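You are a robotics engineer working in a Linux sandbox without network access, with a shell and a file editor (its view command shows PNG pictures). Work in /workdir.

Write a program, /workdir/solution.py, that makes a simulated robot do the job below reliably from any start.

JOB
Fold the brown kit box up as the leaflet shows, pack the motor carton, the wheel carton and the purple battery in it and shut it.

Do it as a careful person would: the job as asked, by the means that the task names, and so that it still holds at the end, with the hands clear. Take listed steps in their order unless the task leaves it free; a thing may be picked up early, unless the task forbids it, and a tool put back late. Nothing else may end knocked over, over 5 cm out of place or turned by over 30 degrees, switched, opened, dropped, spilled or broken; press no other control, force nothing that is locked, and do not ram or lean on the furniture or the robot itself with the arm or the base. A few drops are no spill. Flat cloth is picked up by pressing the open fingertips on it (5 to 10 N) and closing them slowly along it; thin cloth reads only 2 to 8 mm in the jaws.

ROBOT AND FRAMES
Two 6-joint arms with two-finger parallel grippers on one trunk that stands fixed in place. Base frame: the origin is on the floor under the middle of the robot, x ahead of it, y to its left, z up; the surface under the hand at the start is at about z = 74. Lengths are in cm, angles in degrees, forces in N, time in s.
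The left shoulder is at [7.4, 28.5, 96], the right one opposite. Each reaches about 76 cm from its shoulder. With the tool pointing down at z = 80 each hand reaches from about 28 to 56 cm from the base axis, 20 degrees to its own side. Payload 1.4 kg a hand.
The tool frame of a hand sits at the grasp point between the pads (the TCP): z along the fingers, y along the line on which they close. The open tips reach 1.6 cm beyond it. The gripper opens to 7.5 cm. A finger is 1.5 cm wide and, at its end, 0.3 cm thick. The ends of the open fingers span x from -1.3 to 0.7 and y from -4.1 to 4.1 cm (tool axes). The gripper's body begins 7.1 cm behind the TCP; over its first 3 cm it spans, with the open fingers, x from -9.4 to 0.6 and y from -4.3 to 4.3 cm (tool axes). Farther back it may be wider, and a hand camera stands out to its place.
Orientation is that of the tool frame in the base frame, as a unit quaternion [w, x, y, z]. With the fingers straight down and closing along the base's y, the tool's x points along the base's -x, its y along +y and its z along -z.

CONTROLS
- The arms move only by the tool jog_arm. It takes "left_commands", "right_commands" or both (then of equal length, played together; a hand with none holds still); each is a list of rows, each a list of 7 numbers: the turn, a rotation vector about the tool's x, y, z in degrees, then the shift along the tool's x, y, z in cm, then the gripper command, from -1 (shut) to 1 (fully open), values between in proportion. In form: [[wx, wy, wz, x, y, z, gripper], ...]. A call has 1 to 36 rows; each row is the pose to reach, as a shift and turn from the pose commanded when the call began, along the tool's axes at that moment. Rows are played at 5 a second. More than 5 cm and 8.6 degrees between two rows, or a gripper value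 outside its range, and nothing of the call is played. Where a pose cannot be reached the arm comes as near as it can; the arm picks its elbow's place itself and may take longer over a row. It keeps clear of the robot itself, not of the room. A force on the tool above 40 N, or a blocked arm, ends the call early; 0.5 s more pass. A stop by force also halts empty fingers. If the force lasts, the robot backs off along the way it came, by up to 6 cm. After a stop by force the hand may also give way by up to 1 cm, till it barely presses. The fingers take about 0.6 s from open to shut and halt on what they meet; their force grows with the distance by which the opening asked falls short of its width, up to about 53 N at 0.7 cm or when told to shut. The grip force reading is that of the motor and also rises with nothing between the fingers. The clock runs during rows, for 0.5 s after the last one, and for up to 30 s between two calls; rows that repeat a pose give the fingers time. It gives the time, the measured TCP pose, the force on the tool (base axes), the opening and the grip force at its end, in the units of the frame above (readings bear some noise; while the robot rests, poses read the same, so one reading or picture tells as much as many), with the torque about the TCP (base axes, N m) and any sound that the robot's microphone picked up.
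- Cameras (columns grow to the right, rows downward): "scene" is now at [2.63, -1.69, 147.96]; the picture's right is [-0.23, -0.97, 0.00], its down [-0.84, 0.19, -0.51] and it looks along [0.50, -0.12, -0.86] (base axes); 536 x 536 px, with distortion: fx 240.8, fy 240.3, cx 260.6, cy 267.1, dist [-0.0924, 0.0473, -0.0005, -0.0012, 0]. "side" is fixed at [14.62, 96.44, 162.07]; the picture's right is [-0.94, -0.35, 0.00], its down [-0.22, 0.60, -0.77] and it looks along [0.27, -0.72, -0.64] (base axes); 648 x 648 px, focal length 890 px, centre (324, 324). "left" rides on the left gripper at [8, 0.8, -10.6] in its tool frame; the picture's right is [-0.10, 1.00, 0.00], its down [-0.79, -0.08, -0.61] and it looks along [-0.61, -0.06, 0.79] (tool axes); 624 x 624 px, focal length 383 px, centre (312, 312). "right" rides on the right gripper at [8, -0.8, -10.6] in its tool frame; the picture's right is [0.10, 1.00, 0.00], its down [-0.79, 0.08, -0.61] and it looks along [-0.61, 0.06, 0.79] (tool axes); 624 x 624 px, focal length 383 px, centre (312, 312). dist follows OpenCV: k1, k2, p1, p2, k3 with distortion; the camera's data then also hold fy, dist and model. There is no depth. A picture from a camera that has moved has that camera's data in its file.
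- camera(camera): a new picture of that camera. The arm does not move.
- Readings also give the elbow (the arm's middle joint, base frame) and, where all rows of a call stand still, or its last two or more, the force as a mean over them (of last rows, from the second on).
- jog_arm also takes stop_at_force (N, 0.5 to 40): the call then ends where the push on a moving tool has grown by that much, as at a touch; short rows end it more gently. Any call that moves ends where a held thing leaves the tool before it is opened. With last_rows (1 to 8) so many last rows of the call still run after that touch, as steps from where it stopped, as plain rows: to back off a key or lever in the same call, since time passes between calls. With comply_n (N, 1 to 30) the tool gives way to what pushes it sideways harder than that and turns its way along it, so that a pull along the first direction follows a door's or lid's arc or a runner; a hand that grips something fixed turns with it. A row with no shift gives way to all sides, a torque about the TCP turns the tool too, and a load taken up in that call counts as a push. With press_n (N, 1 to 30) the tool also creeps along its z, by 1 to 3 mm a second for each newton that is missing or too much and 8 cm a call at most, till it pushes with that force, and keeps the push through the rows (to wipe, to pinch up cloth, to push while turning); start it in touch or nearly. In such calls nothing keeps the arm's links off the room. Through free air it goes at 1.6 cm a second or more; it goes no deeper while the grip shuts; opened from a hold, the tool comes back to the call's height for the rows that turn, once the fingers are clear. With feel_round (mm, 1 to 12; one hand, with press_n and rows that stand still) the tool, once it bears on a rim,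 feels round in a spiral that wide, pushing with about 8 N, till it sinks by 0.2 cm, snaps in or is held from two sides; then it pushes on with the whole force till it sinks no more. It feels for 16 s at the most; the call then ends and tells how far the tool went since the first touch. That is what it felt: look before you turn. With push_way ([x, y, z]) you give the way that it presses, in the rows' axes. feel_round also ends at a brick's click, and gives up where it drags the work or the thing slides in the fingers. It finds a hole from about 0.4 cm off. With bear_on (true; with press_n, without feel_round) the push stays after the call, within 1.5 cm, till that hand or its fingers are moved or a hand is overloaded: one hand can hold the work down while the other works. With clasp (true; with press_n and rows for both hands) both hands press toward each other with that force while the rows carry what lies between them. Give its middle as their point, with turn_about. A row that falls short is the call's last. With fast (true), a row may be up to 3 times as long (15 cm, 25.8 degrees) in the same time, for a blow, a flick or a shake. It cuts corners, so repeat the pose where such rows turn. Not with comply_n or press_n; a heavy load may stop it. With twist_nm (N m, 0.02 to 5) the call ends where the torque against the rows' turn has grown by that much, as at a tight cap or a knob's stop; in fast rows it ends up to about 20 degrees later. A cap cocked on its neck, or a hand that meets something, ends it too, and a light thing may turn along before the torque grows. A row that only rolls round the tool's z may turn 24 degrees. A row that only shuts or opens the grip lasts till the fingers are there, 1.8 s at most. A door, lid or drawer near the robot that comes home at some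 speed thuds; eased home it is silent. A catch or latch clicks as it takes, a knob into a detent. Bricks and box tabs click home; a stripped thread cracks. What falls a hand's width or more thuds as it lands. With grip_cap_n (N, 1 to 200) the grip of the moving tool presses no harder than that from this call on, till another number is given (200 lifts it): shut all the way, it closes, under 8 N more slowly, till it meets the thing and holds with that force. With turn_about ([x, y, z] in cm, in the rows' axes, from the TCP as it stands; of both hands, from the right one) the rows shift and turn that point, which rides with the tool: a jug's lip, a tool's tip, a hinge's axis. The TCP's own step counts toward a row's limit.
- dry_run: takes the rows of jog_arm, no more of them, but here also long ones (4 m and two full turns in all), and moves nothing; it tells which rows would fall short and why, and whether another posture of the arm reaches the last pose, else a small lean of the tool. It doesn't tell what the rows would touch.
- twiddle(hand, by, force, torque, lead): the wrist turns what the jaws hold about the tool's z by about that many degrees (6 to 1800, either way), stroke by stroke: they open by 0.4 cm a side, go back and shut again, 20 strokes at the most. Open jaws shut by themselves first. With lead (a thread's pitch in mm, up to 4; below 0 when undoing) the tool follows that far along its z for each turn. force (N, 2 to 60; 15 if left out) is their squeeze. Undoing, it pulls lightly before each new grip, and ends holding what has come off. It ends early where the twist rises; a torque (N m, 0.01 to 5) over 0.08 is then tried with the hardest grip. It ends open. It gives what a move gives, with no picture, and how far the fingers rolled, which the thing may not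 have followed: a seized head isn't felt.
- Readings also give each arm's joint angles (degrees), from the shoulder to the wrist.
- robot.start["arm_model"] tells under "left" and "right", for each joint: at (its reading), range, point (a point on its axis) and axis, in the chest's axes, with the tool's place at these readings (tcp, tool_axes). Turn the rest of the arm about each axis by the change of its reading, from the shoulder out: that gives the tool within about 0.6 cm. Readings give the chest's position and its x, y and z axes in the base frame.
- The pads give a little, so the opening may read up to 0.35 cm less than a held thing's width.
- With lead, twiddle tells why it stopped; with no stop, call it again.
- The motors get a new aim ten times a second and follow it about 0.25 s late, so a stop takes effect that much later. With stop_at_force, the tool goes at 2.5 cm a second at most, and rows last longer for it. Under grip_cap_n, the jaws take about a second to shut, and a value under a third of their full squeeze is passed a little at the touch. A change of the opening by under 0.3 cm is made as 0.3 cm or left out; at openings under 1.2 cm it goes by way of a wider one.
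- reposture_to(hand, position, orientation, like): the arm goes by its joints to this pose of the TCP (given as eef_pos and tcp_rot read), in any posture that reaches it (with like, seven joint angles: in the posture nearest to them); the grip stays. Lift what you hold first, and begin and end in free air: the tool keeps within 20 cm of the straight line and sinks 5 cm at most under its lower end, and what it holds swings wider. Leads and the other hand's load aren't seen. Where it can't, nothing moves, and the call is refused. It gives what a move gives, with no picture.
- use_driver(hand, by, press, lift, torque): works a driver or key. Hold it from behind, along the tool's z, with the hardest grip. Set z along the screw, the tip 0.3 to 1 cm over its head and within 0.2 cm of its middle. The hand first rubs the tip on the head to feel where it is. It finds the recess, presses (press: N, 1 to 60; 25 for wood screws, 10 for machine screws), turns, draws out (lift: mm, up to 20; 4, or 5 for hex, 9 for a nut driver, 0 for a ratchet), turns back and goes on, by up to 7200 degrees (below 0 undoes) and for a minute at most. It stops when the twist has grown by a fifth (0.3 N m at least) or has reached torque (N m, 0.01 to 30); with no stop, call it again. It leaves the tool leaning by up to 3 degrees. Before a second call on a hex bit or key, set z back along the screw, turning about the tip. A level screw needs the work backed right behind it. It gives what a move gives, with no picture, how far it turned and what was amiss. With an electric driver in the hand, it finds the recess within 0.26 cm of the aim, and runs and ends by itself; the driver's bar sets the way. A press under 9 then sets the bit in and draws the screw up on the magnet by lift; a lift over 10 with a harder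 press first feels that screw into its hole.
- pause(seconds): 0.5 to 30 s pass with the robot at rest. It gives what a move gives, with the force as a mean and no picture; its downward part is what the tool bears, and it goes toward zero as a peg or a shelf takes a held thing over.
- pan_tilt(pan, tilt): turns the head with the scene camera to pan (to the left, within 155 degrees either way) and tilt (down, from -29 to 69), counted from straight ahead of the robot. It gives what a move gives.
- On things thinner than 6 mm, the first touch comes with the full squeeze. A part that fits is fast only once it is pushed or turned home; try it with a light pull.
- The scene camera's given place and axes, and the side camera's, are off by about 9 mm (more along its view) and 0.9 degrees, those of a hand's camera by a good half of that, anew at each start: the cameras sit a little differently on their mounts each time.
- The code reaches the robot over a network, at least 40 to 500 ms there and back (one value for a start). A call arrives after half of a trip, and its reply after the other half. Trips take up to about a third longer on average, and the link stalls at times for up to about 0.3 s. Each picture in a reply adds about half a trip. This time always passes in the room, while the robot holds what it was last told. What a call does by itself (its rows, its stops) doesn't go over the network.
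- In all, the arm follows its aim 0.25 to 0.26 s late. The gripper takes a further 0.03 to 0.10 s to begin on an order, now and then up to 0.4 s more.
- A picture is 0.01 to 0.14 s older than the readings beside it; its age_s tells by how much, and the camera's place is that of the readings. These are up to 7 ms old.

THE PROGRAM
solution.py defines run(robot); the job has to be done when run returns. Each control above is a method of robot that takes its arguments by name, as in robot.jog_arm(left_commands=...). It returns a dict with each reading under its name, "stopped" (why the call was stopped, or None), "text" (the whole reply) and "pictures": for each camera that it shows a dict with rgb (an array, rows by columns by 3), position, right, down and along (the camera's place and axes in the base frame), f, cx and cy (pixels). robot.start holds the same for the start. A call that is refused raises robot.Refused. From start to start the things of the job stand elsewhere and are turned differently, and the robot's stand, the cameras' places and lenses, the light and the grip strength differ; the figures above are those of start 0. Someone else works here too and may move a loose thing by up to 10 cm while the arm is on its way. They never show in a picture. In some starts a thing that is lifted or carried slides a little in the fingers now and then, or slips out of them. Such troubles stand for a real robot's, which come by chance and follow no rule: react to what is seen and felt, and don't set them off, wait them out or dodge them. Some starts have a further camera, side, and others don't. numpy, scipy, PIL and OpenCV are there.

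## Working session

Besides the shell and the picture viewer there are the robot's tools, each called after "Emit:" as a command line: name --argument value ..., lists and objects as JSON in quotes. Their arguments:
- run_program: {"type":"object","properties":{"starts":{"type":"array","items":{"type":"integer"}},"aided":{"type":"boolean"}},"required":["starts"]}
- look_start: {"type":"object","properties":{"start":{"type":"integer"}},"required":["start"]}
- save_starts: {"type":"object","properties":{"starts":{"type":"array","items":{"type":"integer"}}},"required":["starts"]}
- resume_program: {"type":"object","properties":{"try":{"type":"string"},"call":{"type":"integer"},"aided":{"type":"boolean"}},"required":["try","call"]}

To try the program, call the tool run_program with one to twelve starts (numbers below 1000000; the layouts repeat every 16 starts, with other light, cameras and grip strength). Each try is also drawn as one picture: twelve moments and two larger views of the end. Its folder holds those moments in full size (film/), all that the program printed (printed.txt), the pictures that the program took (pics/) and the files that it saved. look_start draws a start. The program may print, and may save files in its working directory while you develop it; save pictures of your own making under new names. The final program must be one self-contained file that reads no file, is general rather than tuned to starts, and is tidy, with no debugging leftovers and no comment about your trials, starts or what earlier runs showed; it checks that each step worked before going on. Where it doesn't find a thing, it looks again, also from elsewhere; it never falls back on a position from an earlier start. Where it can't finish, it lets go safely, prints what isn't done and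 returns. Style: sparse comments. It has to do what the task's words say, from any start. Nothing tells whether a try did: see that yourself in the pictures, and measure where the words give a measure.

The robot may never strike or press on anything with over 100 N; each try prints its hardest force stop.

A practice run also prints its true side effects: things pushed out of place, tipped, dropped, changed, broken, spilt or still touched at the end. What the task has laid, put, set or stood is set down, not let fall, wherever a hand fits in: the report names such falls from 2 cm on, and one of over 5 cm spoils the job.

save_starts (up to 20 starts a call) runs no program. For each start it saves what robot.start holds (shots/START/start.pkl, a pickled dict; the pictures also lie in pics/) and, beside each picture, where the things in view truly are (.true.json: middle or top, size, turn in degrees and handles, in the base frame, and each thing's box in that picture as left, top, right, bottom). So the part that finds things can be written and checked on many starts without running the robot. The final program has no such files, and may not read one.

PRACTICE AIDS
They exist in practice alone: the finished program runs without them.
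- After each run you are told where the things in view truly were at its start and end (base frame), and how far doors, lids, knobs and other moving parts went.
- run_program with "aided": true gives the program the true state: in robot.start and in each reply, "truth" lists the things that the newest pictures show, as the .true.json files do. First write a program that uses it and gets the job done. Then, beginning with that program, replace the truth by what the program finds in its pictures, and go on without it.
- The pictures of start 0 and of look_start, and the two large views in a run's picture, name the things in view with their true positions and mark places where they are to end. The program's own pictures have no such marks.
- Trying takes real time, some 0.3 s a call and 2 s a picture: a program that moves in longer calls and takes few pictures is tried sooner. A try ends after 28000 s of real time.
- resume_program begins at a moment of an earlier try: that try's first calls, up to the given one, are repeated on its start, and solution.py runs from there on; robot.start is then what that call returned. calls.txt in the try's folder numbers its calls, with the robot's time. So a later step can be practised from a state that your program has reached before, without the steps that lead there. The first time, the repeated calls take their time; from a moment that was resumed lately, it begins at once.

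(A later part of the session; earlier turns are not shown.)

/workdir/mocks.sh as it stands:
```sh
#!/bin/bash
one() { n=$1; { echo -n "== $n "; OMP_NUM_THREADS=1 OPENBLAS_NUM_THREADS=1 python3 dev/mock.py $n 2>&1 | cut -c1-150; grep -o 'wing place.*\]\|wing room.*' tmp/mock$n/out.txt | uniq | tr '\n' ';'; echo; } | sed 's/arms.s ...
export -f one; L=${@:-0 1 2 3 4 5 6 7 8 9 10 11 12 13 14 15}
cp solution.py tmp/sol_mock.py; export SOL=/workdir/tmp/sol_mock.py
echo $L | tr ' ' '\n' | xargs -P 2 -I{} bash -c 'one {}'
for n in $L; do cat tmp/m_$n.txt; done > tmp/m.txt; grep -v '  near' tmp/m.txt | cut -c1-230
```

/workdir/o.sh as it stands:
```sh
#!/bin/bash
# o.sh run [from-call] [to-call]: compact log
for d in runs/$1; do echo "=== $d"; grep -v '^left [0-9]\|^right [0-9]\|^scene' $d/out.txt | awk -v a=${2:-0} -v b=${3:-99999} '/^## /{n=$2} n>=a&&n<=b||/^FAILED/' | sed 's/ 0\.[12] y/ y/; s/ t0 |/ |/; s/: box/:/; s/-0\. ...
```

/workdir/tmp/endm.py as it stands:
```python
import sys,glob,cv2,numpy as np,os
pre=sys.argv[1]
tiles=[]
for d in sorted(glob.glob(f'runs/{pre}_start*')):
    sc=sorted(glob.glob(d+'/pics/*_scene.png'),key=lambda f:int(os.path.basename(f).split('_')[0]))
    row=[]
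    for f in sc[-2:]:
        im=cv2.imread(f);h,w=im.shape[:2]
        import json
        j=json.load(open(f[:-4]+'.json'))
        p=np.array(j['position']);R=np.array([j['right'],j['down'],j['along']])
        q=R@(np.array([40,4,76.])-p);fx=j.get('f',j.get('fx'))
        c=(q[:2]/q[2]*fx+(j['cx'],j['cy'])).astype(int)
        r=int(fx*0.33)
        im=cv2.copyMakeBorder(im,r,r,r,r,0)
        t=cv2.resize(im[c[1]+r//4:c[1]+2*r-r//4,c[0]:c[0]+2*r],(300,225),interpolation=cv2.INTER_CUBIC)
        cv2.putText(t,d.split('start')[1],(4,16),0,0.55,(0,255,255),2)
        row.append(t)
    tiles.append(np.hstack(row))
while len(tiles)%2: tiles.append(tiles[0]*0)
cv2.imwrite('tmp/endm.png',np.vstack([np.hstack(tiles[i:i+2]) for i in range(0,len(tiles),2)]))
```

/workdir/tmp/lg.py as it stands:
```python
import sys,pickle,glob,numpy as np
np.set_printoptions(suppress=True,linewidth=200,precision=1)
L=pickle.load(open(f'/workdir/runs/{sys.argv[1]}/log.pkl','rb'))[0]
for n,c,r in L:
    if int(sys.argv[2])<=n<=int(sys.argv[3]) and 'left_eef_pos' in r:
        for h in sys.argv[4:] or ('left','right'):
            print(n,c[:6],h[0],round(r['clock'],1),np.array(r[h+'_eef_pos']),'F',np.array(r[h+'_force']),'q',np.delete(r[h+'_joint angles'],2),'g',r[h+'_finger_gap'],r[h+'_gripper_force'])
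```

```bash
cd /workdir && ./o.sh 171_start1034 190 260 | cut -c1-200; python3 tmp/lg.py 171_start1034 202 208 right | cut -c1-220; sed -n '/^def roll_front/,/^def lock_front/p' dev/job.py
```

```text
=== runs/171_start1034
## 193 roll front
[198 472s] low: | r 0.5,-7.3,1.4 e 0.5,0.1,0.9 F -0,1,-8 g 2.6/3
[199 474s] low: | r 0.4,-7.3,0.4 e 0.4,-0.2,-0.1 F -0,0,-12 g 3.3/0
[200 476s] shut: | r 0.5,-8.3,0.2 e 0.5,-0,-0.3 F -1,-0,1 g 0.8/58
[202 481s] t_shut: | r 0.2,-8.6,0.4 e 0.2,-0.3,-0.4 F -0,0,1 g 0.8/58
[203 488s] seat: | r 0.4,-7.9,0.3 e 0.4,0.4,-0.5 F -1,-1,2 g 0.9/11
[204 490s] t_free: | r 0.1,-8.2,0.3 e 0.1,0.1,-0.5 F -0,-0,1 g 3.0/0
[205 493s] t_shut: | r 0.2,-8.1,2.9 e 0.2,0.2,0.3 F 0,0,-1 g 0.9/58
   !! 206 heard: click, click
   !! 206 stopped in row 22 (right hand): the force on the tool passed its limit at 40 N (the readings are from after the stop)
roll front: stopped in row 22 (right hand): the force on the tool passed its limit at 40 N (the readings are from after the stop)
[216 509s] look q 1.63 at [39.5 11.9 -2.2] moved [0.4 1.2 0.3] LBE -14
## 216 fold back ears
[219 521s] taken: | r 1.0,-8.2,1.1 e 0,0.1,-0.1 F 0,0,-4 g 0.9/58
[224 543s] ear: | l -8.0,4.8,1.7 e -0.7,0.3,-0.3 F -1,-1,-0 g 0/44
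[228 556s] ear: | l 8.0,4.7,2.5 e 0.7,0.2,0.5 F 1,-1,-2 g 0/44
[238 570s] look q 1.53 at [39.6 12.1 -2.3] moved [ 0.1  0.1 -0.1] LBE 91 RBE 91
## 238 raise back
[241 581s] taken: | r 0.9,-8.4,1.1 e -0.1,-0.1,-0.1 F -0,-0,-3 g 0.9/58
[246 597s] pinched: | l 0,30.9,-0.7 e 0,-0.2,-0.2 F -0,0,-0 g 0.2/58 | r 0.7,-8.5,1.1 e -0.3,-0.2,-0.1 F -0,0,-1 g 0.9/58
[247 601s] up: | l 0.2,3.5,21.7 e 0.2,0.1,0.5 F 1,-1,1 g 0.2/58 | r 0.8,-8.6,1.1 e -0.2,-0.3,-0.1 F 0,1,-4 g 0.9/58
[258 620s] look q 1.61 at [39.8 12.  -2.5] moved [ 0.2 -0.1 -0.2] BW 35 LBE 92 RBE 92
## 258 fold wing left
wing place left [40.  6. 18. 14. 95.  0.]
[261 632s] taken: | r 0.9,-8.4,1.3 e -0.1,-0.1,0.1 F 0,0,-3 g 0.9/58
wing room [11, 17] 30 10
[267 645s] pinched 10: | l -10.8,22.0,11.0 e -0.2,-0,-0.2 F 3,-1,-2 g 0.2/58
[269 663s] wing: | l -8.3,22.0,12.0 e -0.4,0.5,0 F 0,-1,-0 g 0.2/58 | r 1.2,-7.7,1.2 e 0.2,0.6,0 F -0,-3,-10 g 0.9/58
[281 683s] look q 1.66 at [39.8  6.4 18.2] moved [0.  0.4 0.2] BW 34 LBE 93 LLW 66 RBE 92
202 jog_ar r 481.3 [37.9  1.7 76.2] F [-0.2  0.9 -3. ] q [41.1 59.9 64.8 56.2 90.4 43.6] g 0.83 58.4
203 jog_ar r 488.5 [38.1  2.3 76.1] F [ 3.8  3.8 -2.2] q [41.4 60.  64.8 54.7 90.  43.4] g 0.9 10.9
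204 jog_ar r 490.1 [37.8  2.  76.2] F [ 3.   3.5 -2.5] q [41.3 60.  64.8 55.6 89.8 43.4] g 3.01 0.1
205 jog_ar r 492.9 [37.9  2.1 78.7] F [-0.4  0.   0.5] q [41.3 58.1 62.5 59.8 89.7 43.4] g 0.86 57.8
206 jog_ar r 498.1 [38.2  3.  76.1] F [3.9 3.  0.5] q [43.4 69.3 46.6 69.3 94.7 46.3] g 1.15 7.9
207 jog_ar r 499.8 [38.7  3.7 81.2] F [-3.  -2.8 -1.1] q [43.6 70.5 32.7 81.9 94.6 46.3] g 2.66 0.1
208 repost r 500.7 [38.5  3.5 81.5] F [-2.5 -3.2 -0.9] q [43.6 70.5 32.2 83.1 94.6 46.3] g 2.66 0.1
def roll_front(body, box):
    """Pushes the front wall upright, rolls the inner wall over the ears, and squeezes the two till the tabs click."""
    wall, top, inner = (box.angles[n] for n in ('front wall', 'wall top', 'inner wall'))
    hold = holder(box, 'left', 0, 3, 38, 0)
    beside = on_flap(box, wall, top, inner, 2.7).shifted(-2 * box.R @ Y)
    land(body, 'right', [beside.eased(2 * Z), beside], hold)
    up = [on_flap(box, a, top + 3, inner + 3, 2.3, 3, room=np.interp(a, (35, 85), (0, 5)) if a > 35 else None)
          for a in np.arange(wall, 86, 10)]
    over = [on_flap(box, 91, a, 8, 2.2, 4.5, -a * 1.05, 4.6 - a / 25) for a in (10, 25, 40, 55) if a > top]
    down = [on_flap(box, 91, *row) for row in (
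        (70, 9, 2.3, 5.5, -72, 1.8), (85, 10, 2.4, 6.5, -80, 0.9), (92, 22, 2.6, 7, -80, 0.3),
                                               (94, 32, 2.8, 7, -75, 0.1, 15),
        (96, 42, 3.3, 6, -70, 0, 8), (96, 52, 4.2, 5, -70, 0, 3))]
    box.angles.update(LOCKED)
    push(body, 'right', up + over + down + down[-1:] * 2, hold, step=0.6)
    if not any(squeeze_front(body, box, first) for first in (0, 1, 1)):
        raise Trouble('the inner wall did not go down')
    body.go(left=[hold.eased(), hold.eased(V(0, 5, 7))], step=1.5)
    seat_tabs(body, box)


def astride(box, height, gap=0.0):
    return box.aim((0, -8.3, height), tool(V(0.04, 0, -1), -X), gap, V(0, 0, 0), V(-0.2, 0, 1.6))


def squeeze_front(body, box, first):
    """Works the inner fingertip down past the inner wall's edge, with wider jaws and a harder push at each stage, and
    shuts the jaws."""
    for gap, force in ((2.8, 4), (3.3, 12), (3.8, 16))[first:]:
        body.go(right=astride(box, 0.5, gap).shifted((gap / 2 - 0.5) * box.R @ Y).but(F=-force * Z), rows=3, hold=2)
        state(body, box, 'low', 'right')  #DEV
        if box.local(body.arm['right'].place())[2] < 1.15:
            break
    body.go(right=astride(box, 0.5), rows=4, hold=3)
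    state(body, box, 'shut', 'right')  #DEV
    return 0.55 < body.arm['right'].gap < 1.35


def seat_tabs(body, box):
    """Rocks a light grip on the doubled wall, which draws the inner wall down, till both tabs have clicked."""
    grip = astride(box, 0.8)
    rock = [grip.about(box.at(0, -8.3, 2.8), box.R @ X, -lean).but(F=-12 * Z) for lean in (18, 0)]
    for height, squeeze in (0.8, 14), (2.6, 7), (0.8, 10), (2.6, 5):
        body.go(right=[astride(box, height, body.arm['right'].aim.gap), astride(box, height)], rows=2, hold=4)
        state(body, box, 't_shut', 'right')  #DEV
        body.go(right=rock * 2 + [grip], turn=2.5, grip_cap_n=squeeze)
        state(body, box, 'seat', 'right')  #DEV
        body.go(right=grip.but(gap=3), hold=3, grip_cap_n=200)
        state(body, box, 't_free', 'right')  #DEV
        if body.clicks >= 2:
            break
    body.go(right=[astride(box, 0.8, 5), astride(box, 11, 5)], rows=3)


def lock_front(body, box):
```

```bash
cd /workdir && ./o.sh 171_start1037 400 480 | cut -c1-220; cat dev/pack.py
```

```text
=== runs/171_start1037
## 416 pack wheel carton
     sight wheel carton 0.96 [ 27.3 -27. ] 26 
[423 1201s] gripped 4.4: | r -12.1,-36.3,1.4 e -0.3,-0.1,-0.3 F -0,0,4 g 4.3/31
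[427 1215s] set: | r -3.8,2.9,1.8 e -0.4,-0.3,0.1 F 1,1,-4 g 4.3/31
[435 1226s] look q 1.68 at [39.3  9.2  0. ] moved [0. 0. 0.] BW 35 FLAP 78 LBE 91 LLW 97 RBE 91 RLW 94
     sight motor carton 0.98 [42.9  9.5] 1 
     sight wheel carton 0.97 [35.6 11.6] 0 
## 435 pack purple battery
     sight purple battery 0.72 [ 30.3 -34. ] 20 
     sight purple battery 0.83 [ 30.1 -33.7] 22 
[445 1260s] gripped 4.8: | r -9.4,-43.0,1.1 e -0.3,0.1,-0.3 F -0,0,3 g 4.8/26
   !! 446 stopped in row 6 (right hand): the held thing left the tool
[447 1263s] set: | r -9.3,-42.9,8.1 e -0.3,0.1,-0.3 F -0,0,2 g 0.1/0
pack purple battery: the purple battery is not in the fingers
[457 1279s] look q 1.68 at [39.3  9.3  0.1] moved [-0.   0.1  0.1] BW 35 FLAP 78 LBE 91 LLW 97 RBE 91 RLW 94
     sight motor carton 0.98 [42.6  9.6] 182 
     sight wheel carton 0.97 [35.7 11.6] -1 
## 457 pack purple battery
     sight purple battery 0.66 [ 32.1 -33.1] 117 [4.8 1.7 2.6]
[464 1311s] gripped 1.7: | r -7.3,-42.5,1.5 e -0.4,0,-0.3 F -0,0,4 g 1.6/26
[467 1325s] set: | r -6.5,-3.3,1.8 e -0.6,-0.5,0 F 1,1,-3 g 1.6/26
[475 1334s] look q 1.64 at [39.3  9.3 -0. ] moved [ 0.  -0.1 -0.1] BW 35 FLAP 78 LBE 91 LLW 97 RBE 91 RLW 94
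     sight motor carton 0.98 [42.9  9.3] 2 
     sight wheel carton 0.98 [36.  11.3] 1 
     sight purple battery 0.66 [33.2  5.8] 91 [4.8 1.7 2.6]
## 475 shut lid
[480 1364s] up: | l -0.7,5.1,11.2 e -0.7,-0.8,0.2 F 1,-1,-1 g 0/42 | r 1.1,-8.8,4.2 e 0.1,0.1,0 F -0,0,1 g 2.1/1
[481 1366s] down: | l -0.7,2.7,8.9 e -0.7,-0.7,0 F 1,-3,-5 g 0/42 | r 1.1,-8.8,4.2 e 0.1,0.1,0 F -0,-0,1 g 2.1/0
[482 1368s] lean 35 4: | l -0.5,2.4,8.7 e -0.5,-0.5,0.5 F 3,-5,-8 g 0/42 | r 1.2,-9.3,3.5 e 0.2,-0.4,-0.7 F -1,0,3 g 2.1/0
[483 1370s] lean 27 7: | l -0.4,1.9,7.9 e -0.4,-0.7,0.5 F 2,-4,-10 g 0/42 | r 0.9,-9.5,3.6 e -0.1,-0.6,-0.6 F -1,1,1 g 1.8/0
[484 1372s] lean 19 10: | l -0.6,2.1,6.2 e -0.6,-0.3,-0.8 F -1,-1,-5 g 0/42 | r 0.7,-9.4,3.8 e -0.3,-0.5,-0.4 F 0,1,1 g 1.8/0
[485 1375s] drawn: | l -0.8,2.2,5.8 e -0.8,-0.1,-0.8 F 0,0,-3 g 0/41 | r 0.1,-10.2,7.2 e 0.1,-0.2,-0.1 F -0,0,1 g 1.8/0
[486 1377s] pressed: | l -0.9,2.1,5.3 e -0.9,-0.1,-0.2 F 2,-1,-15 g 0/42 | r 0.1,-10.2,7.2 e 0.1,-0.2,-0.1 F -0,0,1 g 1.8/0
[494 1390s] look q 1.84 at [39.5  9.1  0.5] moved [ 0.2 -0.2  0.5] BW 86 LID 93 FLAP 115 LBE 86 LLW 85 RBE 84 RLW 81
peak MB 355 cpu 157


SPOTS = {'motor carton': (3.8, 0.8), 'wheel carton': (-3.4, 3.2), 'purple battery': (-3.4, -2.8)}


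def item_grip(item, foot, heading, tilt, gap, side=0.0):
    """The jaws about a thing that lies at that place, with the fingers pointing along the heading and down."""
    ahead = rot(Z, heading) @ X
    R = rot(ahead, side) @ tool(ahead * sin(tilt) - Z * cos(tilt), -ahead)
    return Aim(foot + np.interp(item.size[2], (1.7, 3), (1.15, 1.7)) * Z, R, gap, at=V(-0.2, 0, 1.0))


def crowding(grip, obstacles):
    """How many of the points lie where the fingers go."""
    x, y, z = ((obstacles - grip.tcp) @ grip.R).T
    return ((z < 1.9) & (x < 1.1) & (x > 0.93 * z - 3.2) & (abs(abs(y) - grip.gap / 2 - 0.25) < 0.7)).sum()


def choose_grip(body, item, obstacles, margin):
    """The grip on the thing that is in reach, least crowded and least askew, and the width that it shuts on."""
    arm, options, leans = body.arm['right'], [], (0, 4.5, -4.5, 9, -9, 18, -18, 27, -27)
    for quarter, tilt, side, spare in itertools.product(range(4), (1, 8, 15, 22, 29, 36), leans, (2.4, 1.3)):
        width = item.size[1 - quarter % 2]
        grip = item_grip(item, item.foot, item.yaw + 90 * quarter, tilt, min(width + spare, OPEN), side)
        lack = margin - min(arm.margin(grip), arm.margin(grip.shifted(8 * Z)))
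        cost = abs(side) * width ** 2 / 90 + 2.5 * (abs(side) > 20) + (tilt - 22) ** 2 / 120
        cost += 0.2 * width + 2 * (width > 5.5) - spare
        cost += np.interp(lack, (-2, 0, 8, 16, 200), (0, 0.5, 6, 20, 60))
        cost += 2 * min(crowding(grip, obstacles), 3) + 0.5 * (np.linalg.norm(rotvec(arm.aim.R.T @ grip.R)) > 25)
        options.append((cost, len(options), grip, width))
    best = [option[2:] for option in sorted(options)[:16]]
    return next((option for option in best if body.allows('right', option[0].shifted(-0.5, 0, -0.3))), best[0])


def choose_spot(box, item, width, others):
    """The free place in the box that is nearest to the one meant for the thing."""
    half, taken = V(width, item.size[:2].sum() - width) / 2, box.local(others)[:, :2]
    shifts = np.array(list(itertools.product(np.arange(-10, 10.1, 0.5), repeat=2)))
    spots = [p for p in SPOTS[item.name] + shifts if (abs(p - (0, 0.4)) + half < (7.3, 6.1)).all()]
    cost = lambda p: (abs(taken - p) < half + (1.5, 0.7)).all(1).sum() + 0.1 * np.linalg.norm(p - SPOTS[item.name])
    return box.at(*min(spots, key=cost), CARD)


def find(body, box, item):
    """Looks over the table from several places till the thing shows."""
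    for x, y, heading in (33, -27, 0), (30, -30, -35), (41, -22, 10), (30, -8, 20), (*box.at(0, -12, 0)[:2], 80):
        ahead = rot(Z, heading) @ X
        body.swing(right=Aim((x, y, TABLE + 22), tool(0.25 * ahead - Z, -ahead), OPEN))
        if item.sight([body.view('right'), body.view('scene')], body.table):
            return
    raise Trouble(f'the {item} was not found')


def approach(body, box, item, obstacles):
    """Brings the right hand over the thing till it is seen to lie where the fingers will go down."""
    arm, fill = body.arm['right'], 0
    for looks in range(6):
        if item.foot is None:
            find(body, box, item)
        grip, width = choose_grip(body, item, obstacles, 8 + 2 * box.tries['pack ' + item.name])
        above = grip.shifted(-3 * grip.R[:, 2] + 5 * Z)
        shift, turn = np.linalg.norm(arm.aim.tcp - above.tcp), np.linalg.norm(rotvec(arm.aim.R.T @ above.R))
        there = fill > 0.3 and shift < 2.5 and turn < 25
        if not there:
            body.swing(right=above.but(gap=OPEN))
        if there or fill > 0.3 and looks > 3:
            return grip, width
        fill = item.sight([body.view('right')], body.table)
        if not fill:
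            item.foot = None
    raise Trouble(f'the {item} could not be made out')


def lay_down(body, item, grip, obstacles):
    """Lays a thing that stands on end on its side, with a push at its top to where there is most room."""
    room = lambda p: min(np.linalg.norm(obstacles - p, axis=1).min(), p[0] - body.table.edge, p[1] - body.table.end)
    way = max((rot(Z, item.yaw + 90 * k) @ X for k in range(4)), key=lambda w: room(item.foot + 5 * w))
    top = grip.but(p=item.foot + (item.size[2] - 0.5) * Z, gap=0)
    item.foot = None
    body.go(right=[top.shifted(4 * Z - 4.5 * way), top.shifted(-4.5 * way),
                   top.shifted(2 * way), top.shifted(2 * way + 5 * Z)], step=1.0)


def pack(body, box, item, items):
    arm, walls = body.arm['right'], box.outline()
    others = np.vstack([np.zeros((0, 3))]
                       + [other.top() for other in items if other is not item and other.foot is not None])
    obstacles = np.vstack([walls[walls[:, 2] > TABLE + 1.2], others])
    grip, width = approach(body, box, item, obstacles)
    if item.packed(box):
        return
    if item.size[2] > HEADROOM:
        return lay_down(body, item, grip, obstacles)
    item.laid = False
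    holds = lambda: abs(arm.gap - width + 0.1) < 0.7
    body.go(right=grip.shifted(4 * Z), step=1.2, hold=1)
    grip = grip.shifted(np.clip(arm.aim.p - arm.place(), -0.4, 0.4) * (1, 1, 0))
    held = grip.but(gap=0)
    body.go(right=[grip.shifted(3 * Z), grip], step=0.7, hold=1, spare=0.4)
    if arm.place()[2] > item.foot[2] + item.size[2] + 0.4:
        raise Trouble('a finger has come down on something')
    body.go(right=held, hold=6, grip_cap_n=30)
    state(body, box, f'gripped {width}', 'right')  #DEV
    spot = choose_spot(box, item, width, others)
    down = item_grip(item, spot, box.place[2] + 90, 24, 0)
    legs = ((held.shifted(7 * Z), {}), (down.shifted(7.5 * Z), {'by_joints': True}),
            ([down.shifted(Z), down.but(F=-3 * Z)], {'step': 0.8}))
    try:
        for aims, options in legs:
            if holds():
                body.go(right=aims, hold=2, **options)
    except Trouble:
        if holds():
            body.go(right=[arm.aim.but(gap=0).shifted(2 * Z), held.shifted(7 * Z), held], hold=2)
        raise
    state(body, box, 'set', 'right')  #DEV
    if not holds():
        raise Trouble(f'the {item} is not in the fingers')
    free = down.but(gap=min(width + 1.4, OPEN))
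    body.go(right=[down, free, free, free.shifted(4 * Z), free.shifted(8 * Z)], rows=2, grip_cap_n=200)
    item.foot, item.yaw, item.laid = spot, box.place[2] + 90 * (width == item.size[1]), True
```

```bash
cd /workdir && python3 tmp/endm.py 171 && ./mocks.sh 2>&1 | tail -20 | cut -c1-200
```

```text
== 6 mock ok 911
wing place left [44.  6. 18. 10. 97.  0.];wing room [8, 7] 30 10;wing place right [ 44.   6.  18.   0. 112. 112.];wing room [5, 10] 0 10;
== 7 mock ok 851
wing place left [41.  6. 18. 10. 95.  0.];wing room [16, 15] 30 10;wing place right [ 41.   6.  18.   0. 112. 112.];wing room [5, 14] 0 10;
== 8 mock ok 894
wing place left [36.  6.  9. 10. 93.  0.];wing room [9, 9] 45 10;wing place right [ 36.   6.  18.   0. 111.  93.];wing room [6, 18] 0 10;
== 9 mock ok 884
wing place left [36.  6.  9. 10. 93.  0.];wing room [12, 9] 45 10;wing place right [ 36.   6.  18.   0. 111.  93.];wing room [6, 17] 0 10;
== 10 mock ok 846
wing place left [41.  6. 18. 10. 95.  0.];wing room [16, 15] 30 10;wing place right [ 41.   6.  18.   0. 112. 112.];wing room [5, 14] 0 10;
== 11 mock ok 850
wing place left [41.  6. 18. 10. 95.  0.];wing room [16, 15] 30 10;wing place right [ 41.   6.  18.   0. 112. 112.];wing room [5, 14] 0 10;
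== 12 mock ok 846
wing place left [41.  6. 18. 10. 95.  0.];wing room [16, 15] 30 10;wing place right [ 41.   6.  18.   0. 112. 112.];wing room [5, 14] 0 10;
== 13 mock ok 878
wing place left [38.  6.  9. 10. 92.  0.];wing room [13, 10] 45 10;wing place right [ 38.   6.  18.   0. 111.  90.];wing room [5, 17] 0 10;
== 14 mock ok 912
wing place left [44.  6. 18. 10. 97.  0.];wing room [16, 15] 30 10;wing place right [ 44.   6.  18.   0. 112. 112.];wing room [5, 11] 0 10;
== 15 mock ok 914
wing place left [41.  6. 18. 10. 96.  0.];wing room [16, 15] 30 10;wing place right [ 41.   6.  18.   0. 112. 112.];wing room [5, 14] 0 10;
```

View /workdir/tmp/endm.png

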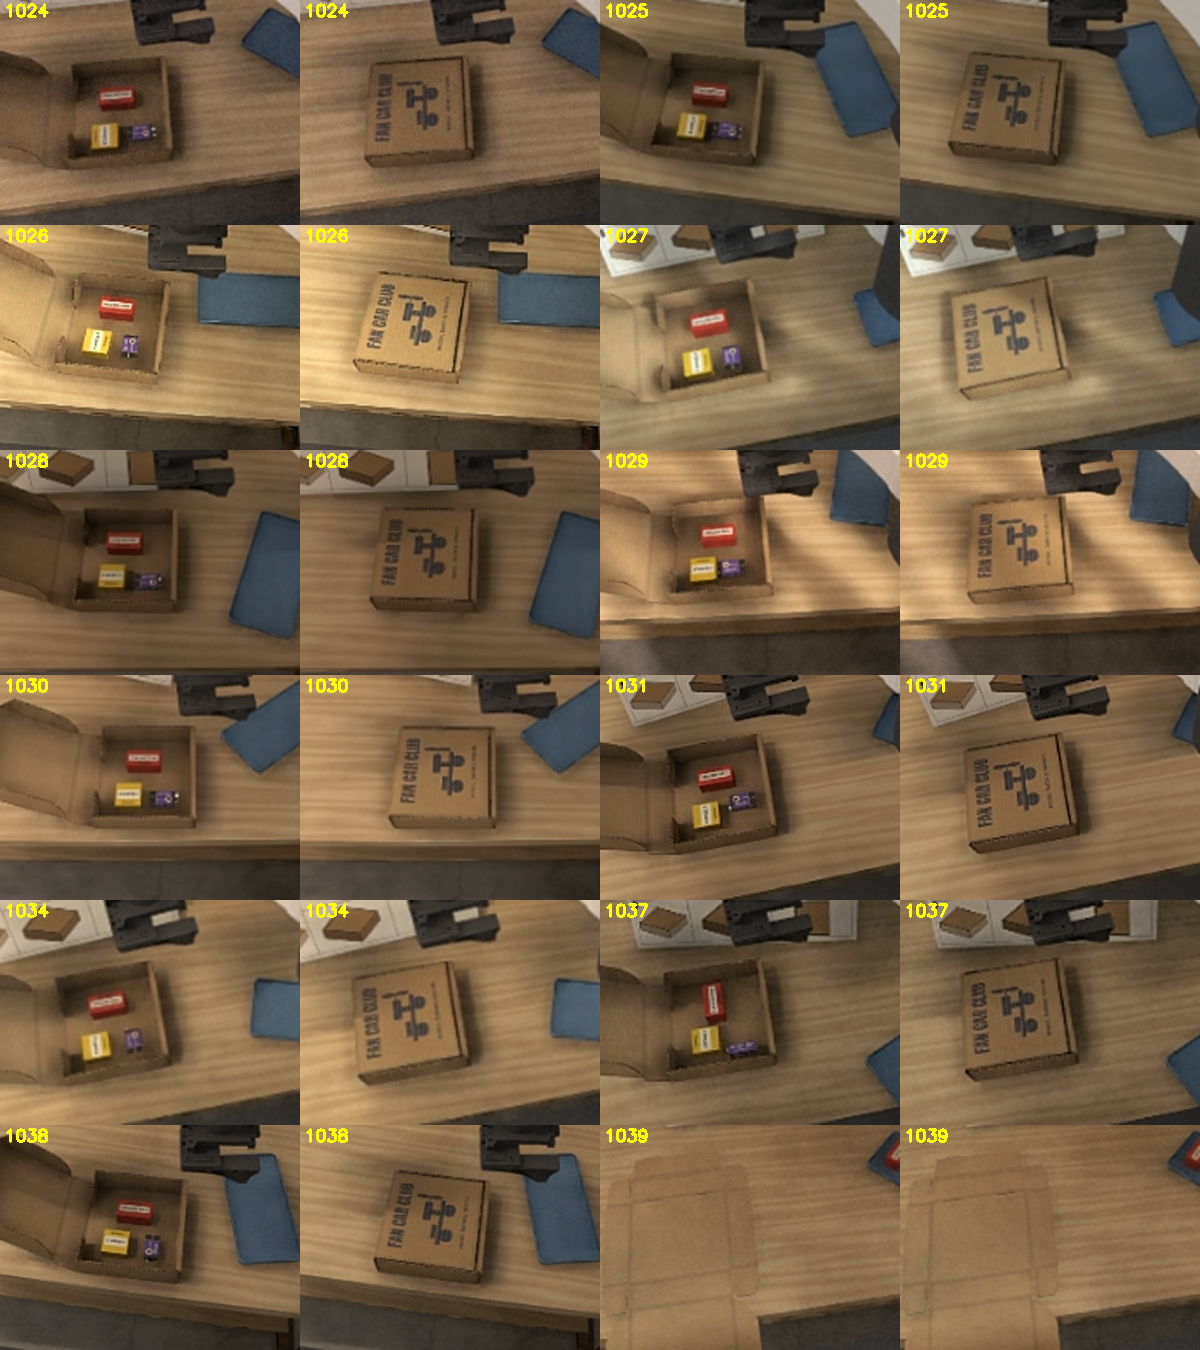

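```bash
cd /workdir && ./fin.py && awk 'length>120' solution.py | wc -l && wc -l solution.py
```

```text
undefined {'self'} unused {'run'} lines 2152 longest 120
unused methods []
0
2152 solution.py
```

Emit:
run_program --starts '[1119,1040,1041,1042,1043,1044,1045,1046,1047,1048,1049,1053]'

```text
start 1119: the program ran to its end; ended at 1183 s after 477 calls; force stops 0; side effects: none; picture: runs/174_start1119/film.png
truly, at the start (base frame, cm): brown kit box middle [44.2, 9.1, 74.1], turned 148.0 degrees; motor carton middle [54.3, -29.5, 75.9], turned -44.0 degrees; brown kit box inside top [44.1, 8.9, 74.3], turned 148.0 degrees; wheel carton middle [48.9, -34.6, 75.6], turned -44.0 degrees; purple battery middle [43.5, -39.8, 75.2], turned -49.0 degrees; brown kit box right back ear middle [28.6, 5.8, 74.1], turned to 0.0 degrees (shut 90.0, open 0.0); brown kit box right lid wing middle [23.6, -3.9, 74.1], turned to 0.0 degrees (shut 90.0, open 0.0); brown kit box right side middle [34.4, 15.2, 74.1], turned to 0.0 degrees (shut 90.0, open 0.0); brown kit box back wall middle [38.3, -0.3, 74.1], turned to -0.0 degrees (shut 90.0, open 0.0); brown kit box lid flap middle [27.4, -17.8, 74.1], turned to 0.0 degrees (shut 90.0, open 0.0); brown kit box lid middle [32.7, -9.3, 74.1], turned to -0.0 degrees (shut 90.0, open 0.0); brown kit box left lid wing middle [41.5, -15.1, 74.1], turned to 0.0 degrees (shut 90.0, open 0.0); brown kit box right front ear middle [40.4, 24.7, 74.1], turned to -0.0 degrees (shut 90.0, open 0.0); blue parts tray middle [48.9, -34.6, 74.6], turned -46.0 degrees; brown kit box left back ear middle [48.2, -6.4, 74.1], turned to 0.0 degrees (shut 90.0, open 0.0); brown kit box front wall middle [50.1, 18.5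, 74.1], turned to -0.0 degrees (shut 90.0, open 0.0)
truly, at the end (base frame, cm): brown kit box middle [41.4, 9.8, 74.1], turned -1.0 degrees; motor carton middle [44.9, 9.4, 75.8], turned 89.0 degrees; brown kit box inside top [41.4, 10.0, 74.3], turned -1.0 degrees; wheel carton middle [37.6, 12.5, 75.5], turned -1.0 degrees; purple battery middle [38.8, 6.3, 75.1], turned 89.0 degrees; brown kit box wall top middle [41.3, 1.4, 79.0], turned to 81.2 degrees (shut 90.0, open 0.0); brown kit box left front ear middle [35.1, 1.5, 76.6], turned to 89.6 degrees (shut 90.0, open 0.0); brown kit box front wall middle [41.3, 1.1, 76.6], turned to 89.5 degrees (shut 90.0, open 0.0); brown kit box inner wall middle [41.3, 1.8, 76.7], turned to 97.8 degrees (shut 90.0, open 0.0); brown kit box lid flap middle [41.3, 2.3, 76.4], turned to 85.3 degrees (shut 90.0, open 0.0); brown kit box left back ear middle [35.1, 18.2, 76.6], turned to 90.0 degrees (shut 90.0, open 0.0); brown kit box back wall middle [41.5, 18.5, 76.6], turned to 87.6 degrees (shut 90.0, open 0.0); brown kit box lid middle [41.4, 10.5, 78.7], turned to 94.4 degrees (shut 90.0, open 0.0); brown kit box left side middle [32.3, 9.9, 76.6], turned to 89.6 degrees (shut 90.0, open 0.0); brown kit box left lid wing middle [32.9, 10.3, 76.8], turned to 94.5 degrees (shut 90.0, open 0.0); brown kit box right front ear middle [47.6, 1.4, 76.6], turned to 89.6 degrees (shut 90.0, open 0.0)
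truly, parts that move: brown kit box right back ear turns from 90 (shut) to 0 (open) degrees: 0 at the start, -39 to 172 on the way, 90 at the end; brown kit box right lid wing turns from 90 (shut) to 0 (open) degrees: 0 at the start, 0 to 171.9 on the way, 94.8 at the end; brown kit box right side turns from 90 (shut) to 0 (open) degrees: 0 at the start, 0 to 150.3 on the way, 89.6 at the end; brown kit box back wall turns from 90 (shut) to 0 (open) degrees: -0 at the start, -3 to 90.6 on the way, 87.6 at the end; brown kit box lid flap turns from 90 (shut) to 0 (open) degrees: 0 at the start, -8.9 to 123.8 on the way, 85.3 at the end; brown kit box lid turns from 90 (shut) to 0 (open) degrees: -0 at the start, -0.9 to 94.7 on the way, 94.4 at the end; brown kit box left lid wing turns from 90 (shut) to 0 (open) degrees: 0 at the start, 0 to 171.5 on the way, 94.5 at the end; brown kit box right front ear turns from 90 (shut) to 0 (open) degrees: -0 at the start, -37.4 to 172 on the way, 89.6 at the end
the box is folded, packed and shut

start 1040: the program ran to its end; ended at 1201 s after 468 calls; force stops 0; side effects: none; picture: runs/174_start1040/film.png
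truly, at the start (base frame, cm): brown kit box middle [47.5, 4.8, 74.1], turned 3.0 degrees; motor carton middle [43.5, -32.7, 75.9], turned 139.0 degrees; brown kit box inside top [47.5, 5.0, 74.3], turned 3.0 degrees; wheel carton middle [48.7, -27.3, 75.6], turned 139.0 degrees; purple battery middle [53.9, -21.9, 75.2], turned 134.0 degrees; brown kit box left side middle [35.9, 4.3, 74.1], turned to 0.0 degrees (shut 90.0, open 0.0); brown kit box left front ear middle [36.5, -6.9, 74.1], turned to -0.0 degrees (shut 90.0, open 0.0); brown kit box left back ear middle [35.5, 15.3, 74.1], turned to 0.0 degrees (shut 90.0, open 0.0); brown kit box front wall middle [48.0, -6.2, 74.1], turned to -0.0 degrees (shut 90.0, open 0.0); brown kit box back wall middle [47.0, 15.9, 74.1], turned to -0.0 degrees (shut 90.0, open 0.0); brown kit box wall top middle [48.1, -9.0, 74.1], turned to -0.0 degrees (shut 90.0, open 0.0); brown kit box left lid wing middle [36.0, 26.3, 74.1], turned to 0.0 degrees (shut 90.0, open 0.0); brown kit box inner wall middle [48.2, -11.7, 74.1], turned to 0.0 degrees (shut 90.0, open 0.0); blue parts tray middle [48.7, -27.3, 74.6], turned 137.0 degrees; brown kit box lid middle [46.5, 26.4, 74.1], turned to 0.0 degrees (shut 90.0, open 0.0); brown kit box right side middle [59.0, 5.3, 74.1], turned to 0.0 degrees (shut 90.0, open 0.0)
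truly, at the end (base frame, cm): brown kit box middle [40.5, 8.2, 74.1], turned -2.0 degrees; motor carton middle [43.8, 8.7, 75.8], turned -92.0 degrees; brown kit box inside top [40.5, 8.4, 74.3], turned -2.0 degrees; wheel carton middle [36.9, 11.3, 75.5], turned -92.0 degrees; purple battery middle [36.6, 5.0, 75.1], turned -92.0 degrees; brown kit box wall top middle [40.2, -0.1, 79.0], turned to 80.9 degrees (shut 90.0, open 0.0); brown kit box left front ear middle [33.9, 0.1, 76.6], turned to 89.6 degrees (shut 90.0, open 0.0); brown kit box front wall middle [40.2, -0.5, 76.6], turned to 89.5 degrees (shut 90.0, open 0.0); brown kit box lid flap middle [40.2, 0.7, 76.9], turned to 86.7 degrees (shut 90.0, open 0.0); brown kit box inner wall middle [40.2, 0.3, 76.7], turned to 98.2 degrees (shut 90.0, open 0.0); brown kit box left back ear middle [34.4, 16.8, 76.6], turned to 89.6 degrees (shut 90.0, open 0.0); brown kit box back wall middle [40.8, 17.0, 76.6], turned to 87.4 degrees (shut 90.0, open 0.0); brown kit box lid middle [40.5, 8.9, 78.9], turned to 93.0 degrees (shut 90.0, open 0.0); brown kit box left lid wing middle [32.0, 8.9, 77.0], turned to 95.0 degrees (shut 90.0, open 0.0); brown kit box right front ear middle [46.4, -0.4, 76.6], turned to 89.6 degrees (shut 90.0, open 0.0); brown kit box left side middle [31.3, 8.6, 76.6], turned to 89.6 degrees (shut 90.0, open 0.0)
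truly, parts that move: brown kit box left side turns from 90 (shut) to 0 (open) degrees: 0 at the start, -0.1 to 148.3 on the way, 89.6 at the end; brown kit box left front ear turns from 90 (shut) to 0 (open) degrees: -0 at the start, -28.5 to 167.1 on the way, 89.6 at the end; brown kit box left back ear turns from 90 (shut) to 0 (open) degrees: 0 at the start, -29.1 to 169.6 on the way, 89.6 at the end; brown kit box front wall turns from 90 (shut) to 0 (open) degrees: -0 at the start, -0.1 to 90.6 on the way, 89.5 at the end; brown kit box back wall turns from 90 (shut) to 0 (open) degrees: -0 at the start, -3.1 to 90.6 on the way, 87.4 at the end; brown kit box wall top turns from 90 (shut) to 0 (open) degrees: -0 at the start, -0 to 97.6 on the way, 80.9 at the end; brown kit box left lid wing turns from 90 (shut) to 0 (open) degrees: 0 at the start, 0 to 171.2 on the way, 95 at the end; brown kit box inner wall turns from 90 (shut) to 0 (open) degrees: 0 at the start, 0 to 110.2 on the way, 98.2 at the end
the box is folded, packed and shut

start 1041: the program ran to its end; ended at 1269 s after 482 calls; force stops 0; side effects: none; picture: runs/174_start1041/film.png
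truly, at the start (base frame, cm): brown kit box middle [49.5, 17.7, 74.1], turned 6.0 degrees; motor carton middle [58.7, -11.8, 75.9], turned -66.0 degrees; brown kit box inside top [49.5, 17.9, 74.3], turned 6.0 degrees; wheel carton middle [51.8, -14.6, 75.6], turned -66.0 degrees; purple battery middle [44.9, -17.4, 75.2], turned -71.0 degrees; brown kit box left side middle [38.0, 16.6, 74.1], turned to 0.0 degrees (shut 90.0, open 0.0); brown kit box left back ear middle [37.0, 27.5, 74.1], turned to 0.0 degrees (shut 90.0, open 0.0); brown kit box left front ear middle [39.1, 5.4, 74.1], turned to -0.0 degrees (shut 90.0, open 0.0); blue parts tray middle [51.8, -14.6, 74.6], turned -68.0 degrees; brown kit box back wall middle [48.5, 28.7, 74.1], turned to -0.0 degrees (shut 90.0, open 0.0); brown kit box left lid wing middle [36.9, 38.5, 74.1], turned to 0.0 degrees (shut 90.0, open 0.0); brown kit box front wall middle [50.6, 6.7, 74.1], turned to -0.0 degrees (shut 90.0, open 0.0); brown kit box wall top middle [50.9, 3.9, 74.1], turned to -0.0 degrees (shut 90.0, open 0.0); brown kit box lid middle [47.4, 39.2, 74.1], turned to 0.0 degrees (shut 90.0, open 0.0); brown kit box inner wall middle [51.2, 1.3, 74.1], turned to 0.0 degrees (shut 90.0, open 0.0); brown kit box right side middle [61.1, 18.8, 74.1], turned to 0.0 degrees (shut 90.0, open 0.0)
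truly, at the end (base frame, cm): brown kit box middle [40.8, 10.5, 74.1], turned 1.0 degrees; brown kit box inside top [40.8, 10.7, 74.3], turned 1.0 degrees; wheel carton middle [37.2, 13.1, 75.5], turned 2.0 degrees; purple battery middle [37.0, 7.1, 75.1], turned -89.0 degrees; brown kit box wall top middle [41.0, 2.1, 79.0], turned to 81.8 degrees (shut 90.0, open 0.0); brown kit box left front ear middle [34.7, 2.0, 76.6], turned to 89.6 degrees (shut 90.0, open 0.0); brown kit box lid flap middle [41.0, 3.0, 77.0], turned to 87.2 degrees (shut 90.0, open 0.0); brown kit box front wall middle [41.0, 1.8, 76.6], turned to 89.5 degrees (shut 90.0, open 0.0); brown kit box inner wall middle [41.0, 2.5, 76.7], turned to 97.2 degrees (shut 90.0, open 0.0); brown kit box left back ear middle [34.1, 18.7, 76.6], turned to 89.8 degrees (shut 90.0, open 0.0); brown kit box back wall middle [40.6, 19.3, 76.6], turned to 87.4 degrees (shut 90.0, open 0.0); brown kit box lid middle [40.8, 11.2, 79.0], turned to 92.4 degrees (shut 90.0, open 0.0); brown kit box left lid wing middle [32.2, 10.7, 77.1], turned to 95.0 degrees (shut 90.0, open 0.0); brown kit box right front ear middle [47.2, 2.3, 76.6], turned to 89.6 degrees (shut 90.0, open 0.0); brown kit box left side middle [31.6, 10.3, 76.6], turned to 89.6 degrees (shut 90.0, open 0.0); brown kit box right back ear middle [47.0, 19.0, 76.6], turned to 89.8 degrees (shut 90.0, open 0.0)
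truly, parts that move: brown kit box left side turns from 90 (shut) to 0 (open) degrees: 0 at the start, 0 to 148 on the way, 89.6 at the end; brown kit box left back ear turns from 90 (shut) to 0 (open) degrees: 0 at the start, -27.9 to 172 on the way, 89.8 at the end; brown kit box left front ear turns from 90 (shut) to 0 (open) degrees: -0 at the start, -27.8 to 166.2 on the way, 89.6 at the end; brown kit box back wall turns from 90 (shut) to 0 (open) degrees: -0 at the start, -3.2 to 90.6 on the way, 87.4 at the end; brown kit box left lid wing turns from 90 (shut) to 0 (open) degrees: 0 at the start, 0 to 171.4 on the way, 95 at the end; brown kit box front wall turns from 90 (shut) to 0 (open) degrees: -0 at the start, -0.1 to 90.6 on the way, 89.5 at the end; brown kit box wall top turns from 90 (shut) to 0 (open) degrees: -0 at the start, -0 to 98 on the way, 81.8 at the end; brown kit box lid turns from 90 (shut) to 0 (open) degrees: 0 at the start, -0.9 to 93.1 on the way, 92.4 at the end
the box is folded, packed and shut

start 1042: the program ran to its end; ended at 1207 s after 477 calls; force stops 0; side effects: none; picture: runs/174_start1042/film.png
truly, at the start (base frame, cm): brown kit box middle [49.2, 17.0, 74.1], turned 1.0 degrees; motor carton middle [49.7, -8.0, 75.9], turned 0.0 degrees; brown kit box inside top [49.2, 17.2, 74.3], turned 1.0 degrees; wheel carton middle [49.5, -15.5, 75.6], turned 0.0 degrees; purple battery middle [49.3, -23.0, 75.2], turned -5.0 degrees; brown kit box left side middle [37.7, 16.8, 74.1], turned to 0.0 degrees (shut 90.0, open 0.0); brown kit box left front ear middle [37.9, 5.5, 74.1], turned to -0.0 degrees (shut 90.0, open 0.0); brown kit box left back ear middle [37.4, 27.8, 74.1], turned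 to 0.0 degrees (shut 90.0, open 0.0); brown kit box front wall middle [49.5, 6.0, 74.1], turned to -0.0 degrees (shut 90.0, open 0.0); brown kit box back wall middle [49.0, 28.1, 74.1], turned to -0.0 degrees (shut 90.0, open 0.0); brown kit box wall top middle [49.5, 3.2, 74.1], turned to -0.0 degrees (shut 90.0, open 0.0); brown kit box left lid wing middle [38.2, 38.7, 74.1], turned to 0.0 degrees (shut 90.0, open 0.0); blue parts tray middle [49.5, -15.5, 74.6], turned -2.0 degrees; brown kit box inner wall middle [49.6, 0.5, 74.1], turned to 0.0 degrees (shut 90.0, open 0.0); brown kit box lid middle [48.7, 38.7, 74.1], turned to 0.0 degrees (shut 90.0, open 0.0); brown kit box right side middle [60.8, 17.3, 74.1], turned to 0.0 degrees (shut 90.0, open 0.0)
truly, at the end (base frame, cm): brown kit box middle [40.5, 10.4, 74.1], turned -4.0 degrees; motor carton middle [44.3, 10.1, 75.8], turned 86.0 degrees; brown kit box inside top [40.5, 10.6, 74.3], turned -4.0 degrees; wheel carton middle [37.2, 13.1, 75.5], turned -4.0 degrees; purple battery middle [36.8, 7.2, 75.1], turned 86.0 degrees; brown kit box wall top middle [40.0, 2.1, 79.0], turned to 84.9 degrees (shut 90.0, open 0.0); brown kit box left front ear middle [33.7, 2.5, 76.6], turned to 89.6 degrees (shut 90.0, open 0.0); brown kit box lid flap middle [40.0, 2.9, 77.3], turned to 87.8 degrees (shut 90.0, open 0.0); brown kit box front wall middle [39.9, 1.8, 76.6], turned to 89.4 degrees (shut 90.0, open 0.0); brown kit box inner wall middle [40.0, 2.5, 76.6], turned to 94.3 degrees (shut 90.0, open 0.0); brown kit box left back ear middle [34.6, 19.2, 76.6], turned to 89.6 degrees (shut 90.0, open 0.0); brown kit box back wall middle [41.0, 19.2, 76.6], turned to 87.3 degrees (shut 90.0, open 0.0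); brown kit box lid middle [40.5, 11.2, 79.1], turned to 91.6 degrees (shut 90.0, open 0.0); brown kit box left lid wing middle [31.9, 11.4, 77.2], turned to 93.7 degrees (shut 90.0, open 0.0); brown kit box right front ear middle [46.2, 1.7, 76.6], turned to 89.6 degrees (shut 90.0, open 0.0); brown kit box left side middle [31.3, 11.0, 76.6], turned to 89.7 degrees (shut 90.0, open 0.0)
truly, parts that move: brown kit box left side turns from 90 (shut) to 0 (open) degrees: 0 at the start, 0 to 149.8 on the way, 89.7 at the end; brown kit box left front ear turns from 90 (shut) to 0 (open) degrees: -0 at the start, -35.4 to 166.2 on the way, 89.6 at the end; brown kit box left back ear turns from 90 (shut) to 0 (open) degrees: 0 at the start, -35.9 to 169.7 on the way, 89.6 at the end; brown kit box front wall turns from 90 (shut) to 0 (open) degrees: -0 at the start, -0.1 to 90.6 on the way, 89.4 at the end; brown kit box back wall turns from 90 (shut) to 0 (open) degrees: -0 at the start, -2.1 to 90.6 on the way, 87.3 at the end; brown kit box wall top turns from 90 (shut) to 0 (open) degrees: -0 at the start, -0 to 98 on the way, 84.9 at the end; brown kit box left lid wing turns from 90 (shut) to 0 (open) degrees: 0 at the start, 0 to 169.2 on the way, 93.7 at the end; brown kit box inner wall turns from 90 (shut) to 0 (open) degrees: 0 at the start, 0 to 108.2 on the way, 94.3 at the end
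the box is folded, packed and shut

start 1043: the program ran to its end; ended at 1301 s after 465 calls; force stops 0; side effects: none; picture: runs/174_start1043/film.png
truly, at the start (base frame, cm): brown kit box middle [38.3, 10.3, 74.1], turned 4.0 degrees; motor carton middle [39.7, -20.1, 75.9], turned 8.0 degrees; brown kit box inside top [38.3, 10.5, 74.3], turned 4.0 degrees; wheel carton middle [40.4, -27.6, 75.6], turned 8.0 degrees; purple battery middle [41.2, -35.0, 75.2], turned 3.0 degrees; brown kit box left front ear middle [27.5, -1.6, 74.1], turned to -0.0 degrees (shut 90.0, open 0.0); brown kit box left side middle [26.8, 9.6, 74.1], turned to 0.0 degrees (shut 90.0, open 0.0); blue parts tray middle [40.4, -27.6, 74.6], turned 6.0 degrees; brown kit box front wall middle [39.0, -0.7, 74.1], turned to -0.0 degrees (shut 90.0, open 0.0); brown kit box wall top middle [39.1, -3.5, 74.1], turned to -0.0 degrees (shut 90.0, open 0.0); brown kit box inner wall middle [39.3, -6.1, 74.1], turned to 0.0 degrees (shut 90.0, open 0.0); brown kit box left back ear middle [26.1, 20.6, 74.1], turned to 0.0 degrees (shut 90.0, open 0.0); brown kit box back wall middle [37.6, 21.4, 74.1], turned to -0.0 degrees (shut 90.0, open 0.0); brown kit box right front ear middle [50.5, -0.2, 74.1], turned to -0.0 degrees (shut 90.0, open 0.0); brown kit box right side middle [49.8, 11.1, 74.1], turned to 0.0 degrees (shut 90.0, open 0.0); brown kit box left lid wing middle [26.4, 31.6, 74.1], turned to 0.0 degrees (shut 90.0, open 0.0)
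truly, at the end (base frame, cm): brown kit box middle [40.0, 10.8, 74.1], turned 0.0 degrees; motor carton middle [43.4, 11.0, 75.8], turned -1.0 degrees; brown kit box inside top [40.0, 11.0, 74.3], turned 0.0 degrees; wheel carton middle [36.4, 14.0, 75.5], turned 0.0 degrees; purple battery middle [36.2, 7.6, 75.1], turned 90.0 degrees; brown kit box wall top middle [39.9, 2.5, 79.0], turned to 80.4 degrees (shut 90.0, open 0.0); brown kit box left front ear middle [33.7, 2.5, 76.6], turned to 89.6 degrees (shut 90.0, open 0.0); brown kit box lid flap middle [40.0, 3.3, 77.2], turned to 87.7 degrees (shut 90.0, open 0.0); brown kit box front wall middle [39.9, 2.1, 76.6], turned to 89.5 degrees (shut 90.0, open 0.0); brown kit box inner wall middle [39.9, 2.8, 76.7], turned to 98.6 degrees (shut 90.0, open 0.0); brown kit box left back ear middle [33.6, 19.2, 76.6], turned to 89.9 degrees (shut 90.0, open 0.0); brown kit box back wall middle [40.0, 19.6, 76.6], turned to 87.4 degrees (shut 90.0, open 0.0); brown kit box lid middle [40.0, 11.5, 79.1], turned to 91.8 degrees (shut 90.0, open 0.0); brown kit box left lid wing middle [31.5, 11.2, 77.2], turned to 95.6 degrees (shut 90.0, open 0.0); brown kit box right front ear middle [46.2, 2.5, 76.6], turned to 89.6 degrees (shut 90.0, open 0.0); brown kit box left side middle [30.8, 10.9, 76.6], turned to 89.6 degrees (shut 90.0, open 0.0)
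truly, parts that move: brown kit box left front ear turns from 90 (shut) to 0 (open) degrees: -0 at the start, -27.8 to 170.6 on the way, 89.6 at the end; brown kit box left side turns from 90 (shut) to 0 (open) degrees: 0 at the start, 0 to 148 on the way, 89.6 at the end; brown kit box front wall turns from 90 (shut) to 0 (open) degrees: -0 at the start, -0.1 to 90.6 on the way, 89.5 at the end; brown kit box wall top turns from 90 (shut) to 0 (open) degrees: -0 at the start, -0 to 98.2 on the way, 80.4 at the end; brown kit box inner wall turns from 90 (shut) to 0 (open) degrees: 0 at the start, 0 to 110.4 on the way, 98.6 at the end; brown kit box left back ear turns from 90 (shut) to 0 (open) degrees: 0 at the start, -27.8 to 172 on the way, 89.9 at the end; brown kit box back wall turns from 90 (shut) to 0 (open) degrees: -0 at the start, -0.1 to 90.6 on the way, 87.4 at the end; brown kit box right front ear turns from 90 (shut) to 0 (open) degrees: -0 at the start, -36.4 to 172 on the way, 89.6 at the end
the box is folded, packed and shut

start 1044: the program ran to its end; ended at 1196 s after 485 calls; force stops 0; side effects: none; picture: runs/174_start1044/film.png
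truly, at the start (base frame, cm): brown kit box middle [34.0, 10.4, 74.1], turned -9.0 degrees; motor carton middle [45.7, -20.4, 75.9], turned -107.0 degrees; brown kit box inside top [34.0, 10.6, 74.3], turned -9.0 degrees; wheel carton middle [38.6, -17.9, 75.6], turned -107.0 degrees; purple battery middle [31.5, -15.4, 75.2], turned -112.0 degrees; brown kit box front wall middle [32.3, -0.6, 74.1], turned to -0.0 degrees (shut 90.0, open 0.0); brown kit box left side middle [22.5, 12.1, 74.1], turned to 0.0 degrees (shut 90.0, open 0.0); brown kit box wall top middle [31.9, -3.3, 74.1], turned to -0.0 degrees (shut 90.0, open 0.0); brown kit box right side middle [45.4, 8.6, 74.1], turned to 0.0 degrees (shut 90.0, open 0.0); brown kit box back wall middle [35.6, 21.3, 74.1], turned to -0.0 degrees (shut 90.0, open 0.0); brown kit box left front ear middle [20.9, 1.0, 74.1], turned to -0.0 degrees (shut 90.0, open 0.0); blue parts tray middle [38.6, -17.9, 74.6], turned -109.0 degrees; brown kit box inner wall middle [31.5, -5.9, 74.1], turned to 0.0 degrees (shut 90.0, open 0.0); brown kit box right front ear middle [43.7, -2.5, 74.1], turned to -0.0 degrees (shut 90.0, open 0.0); brown kit box left back ear middle [24.2, 23.0, 74.1], turned to 0.0 degrees (shut 90.0, open 0.0); brown kit box right back ear middle [47.0, 19.5, 74.1], turned to 0.0 degrees (shut 90.0, open 0.0)
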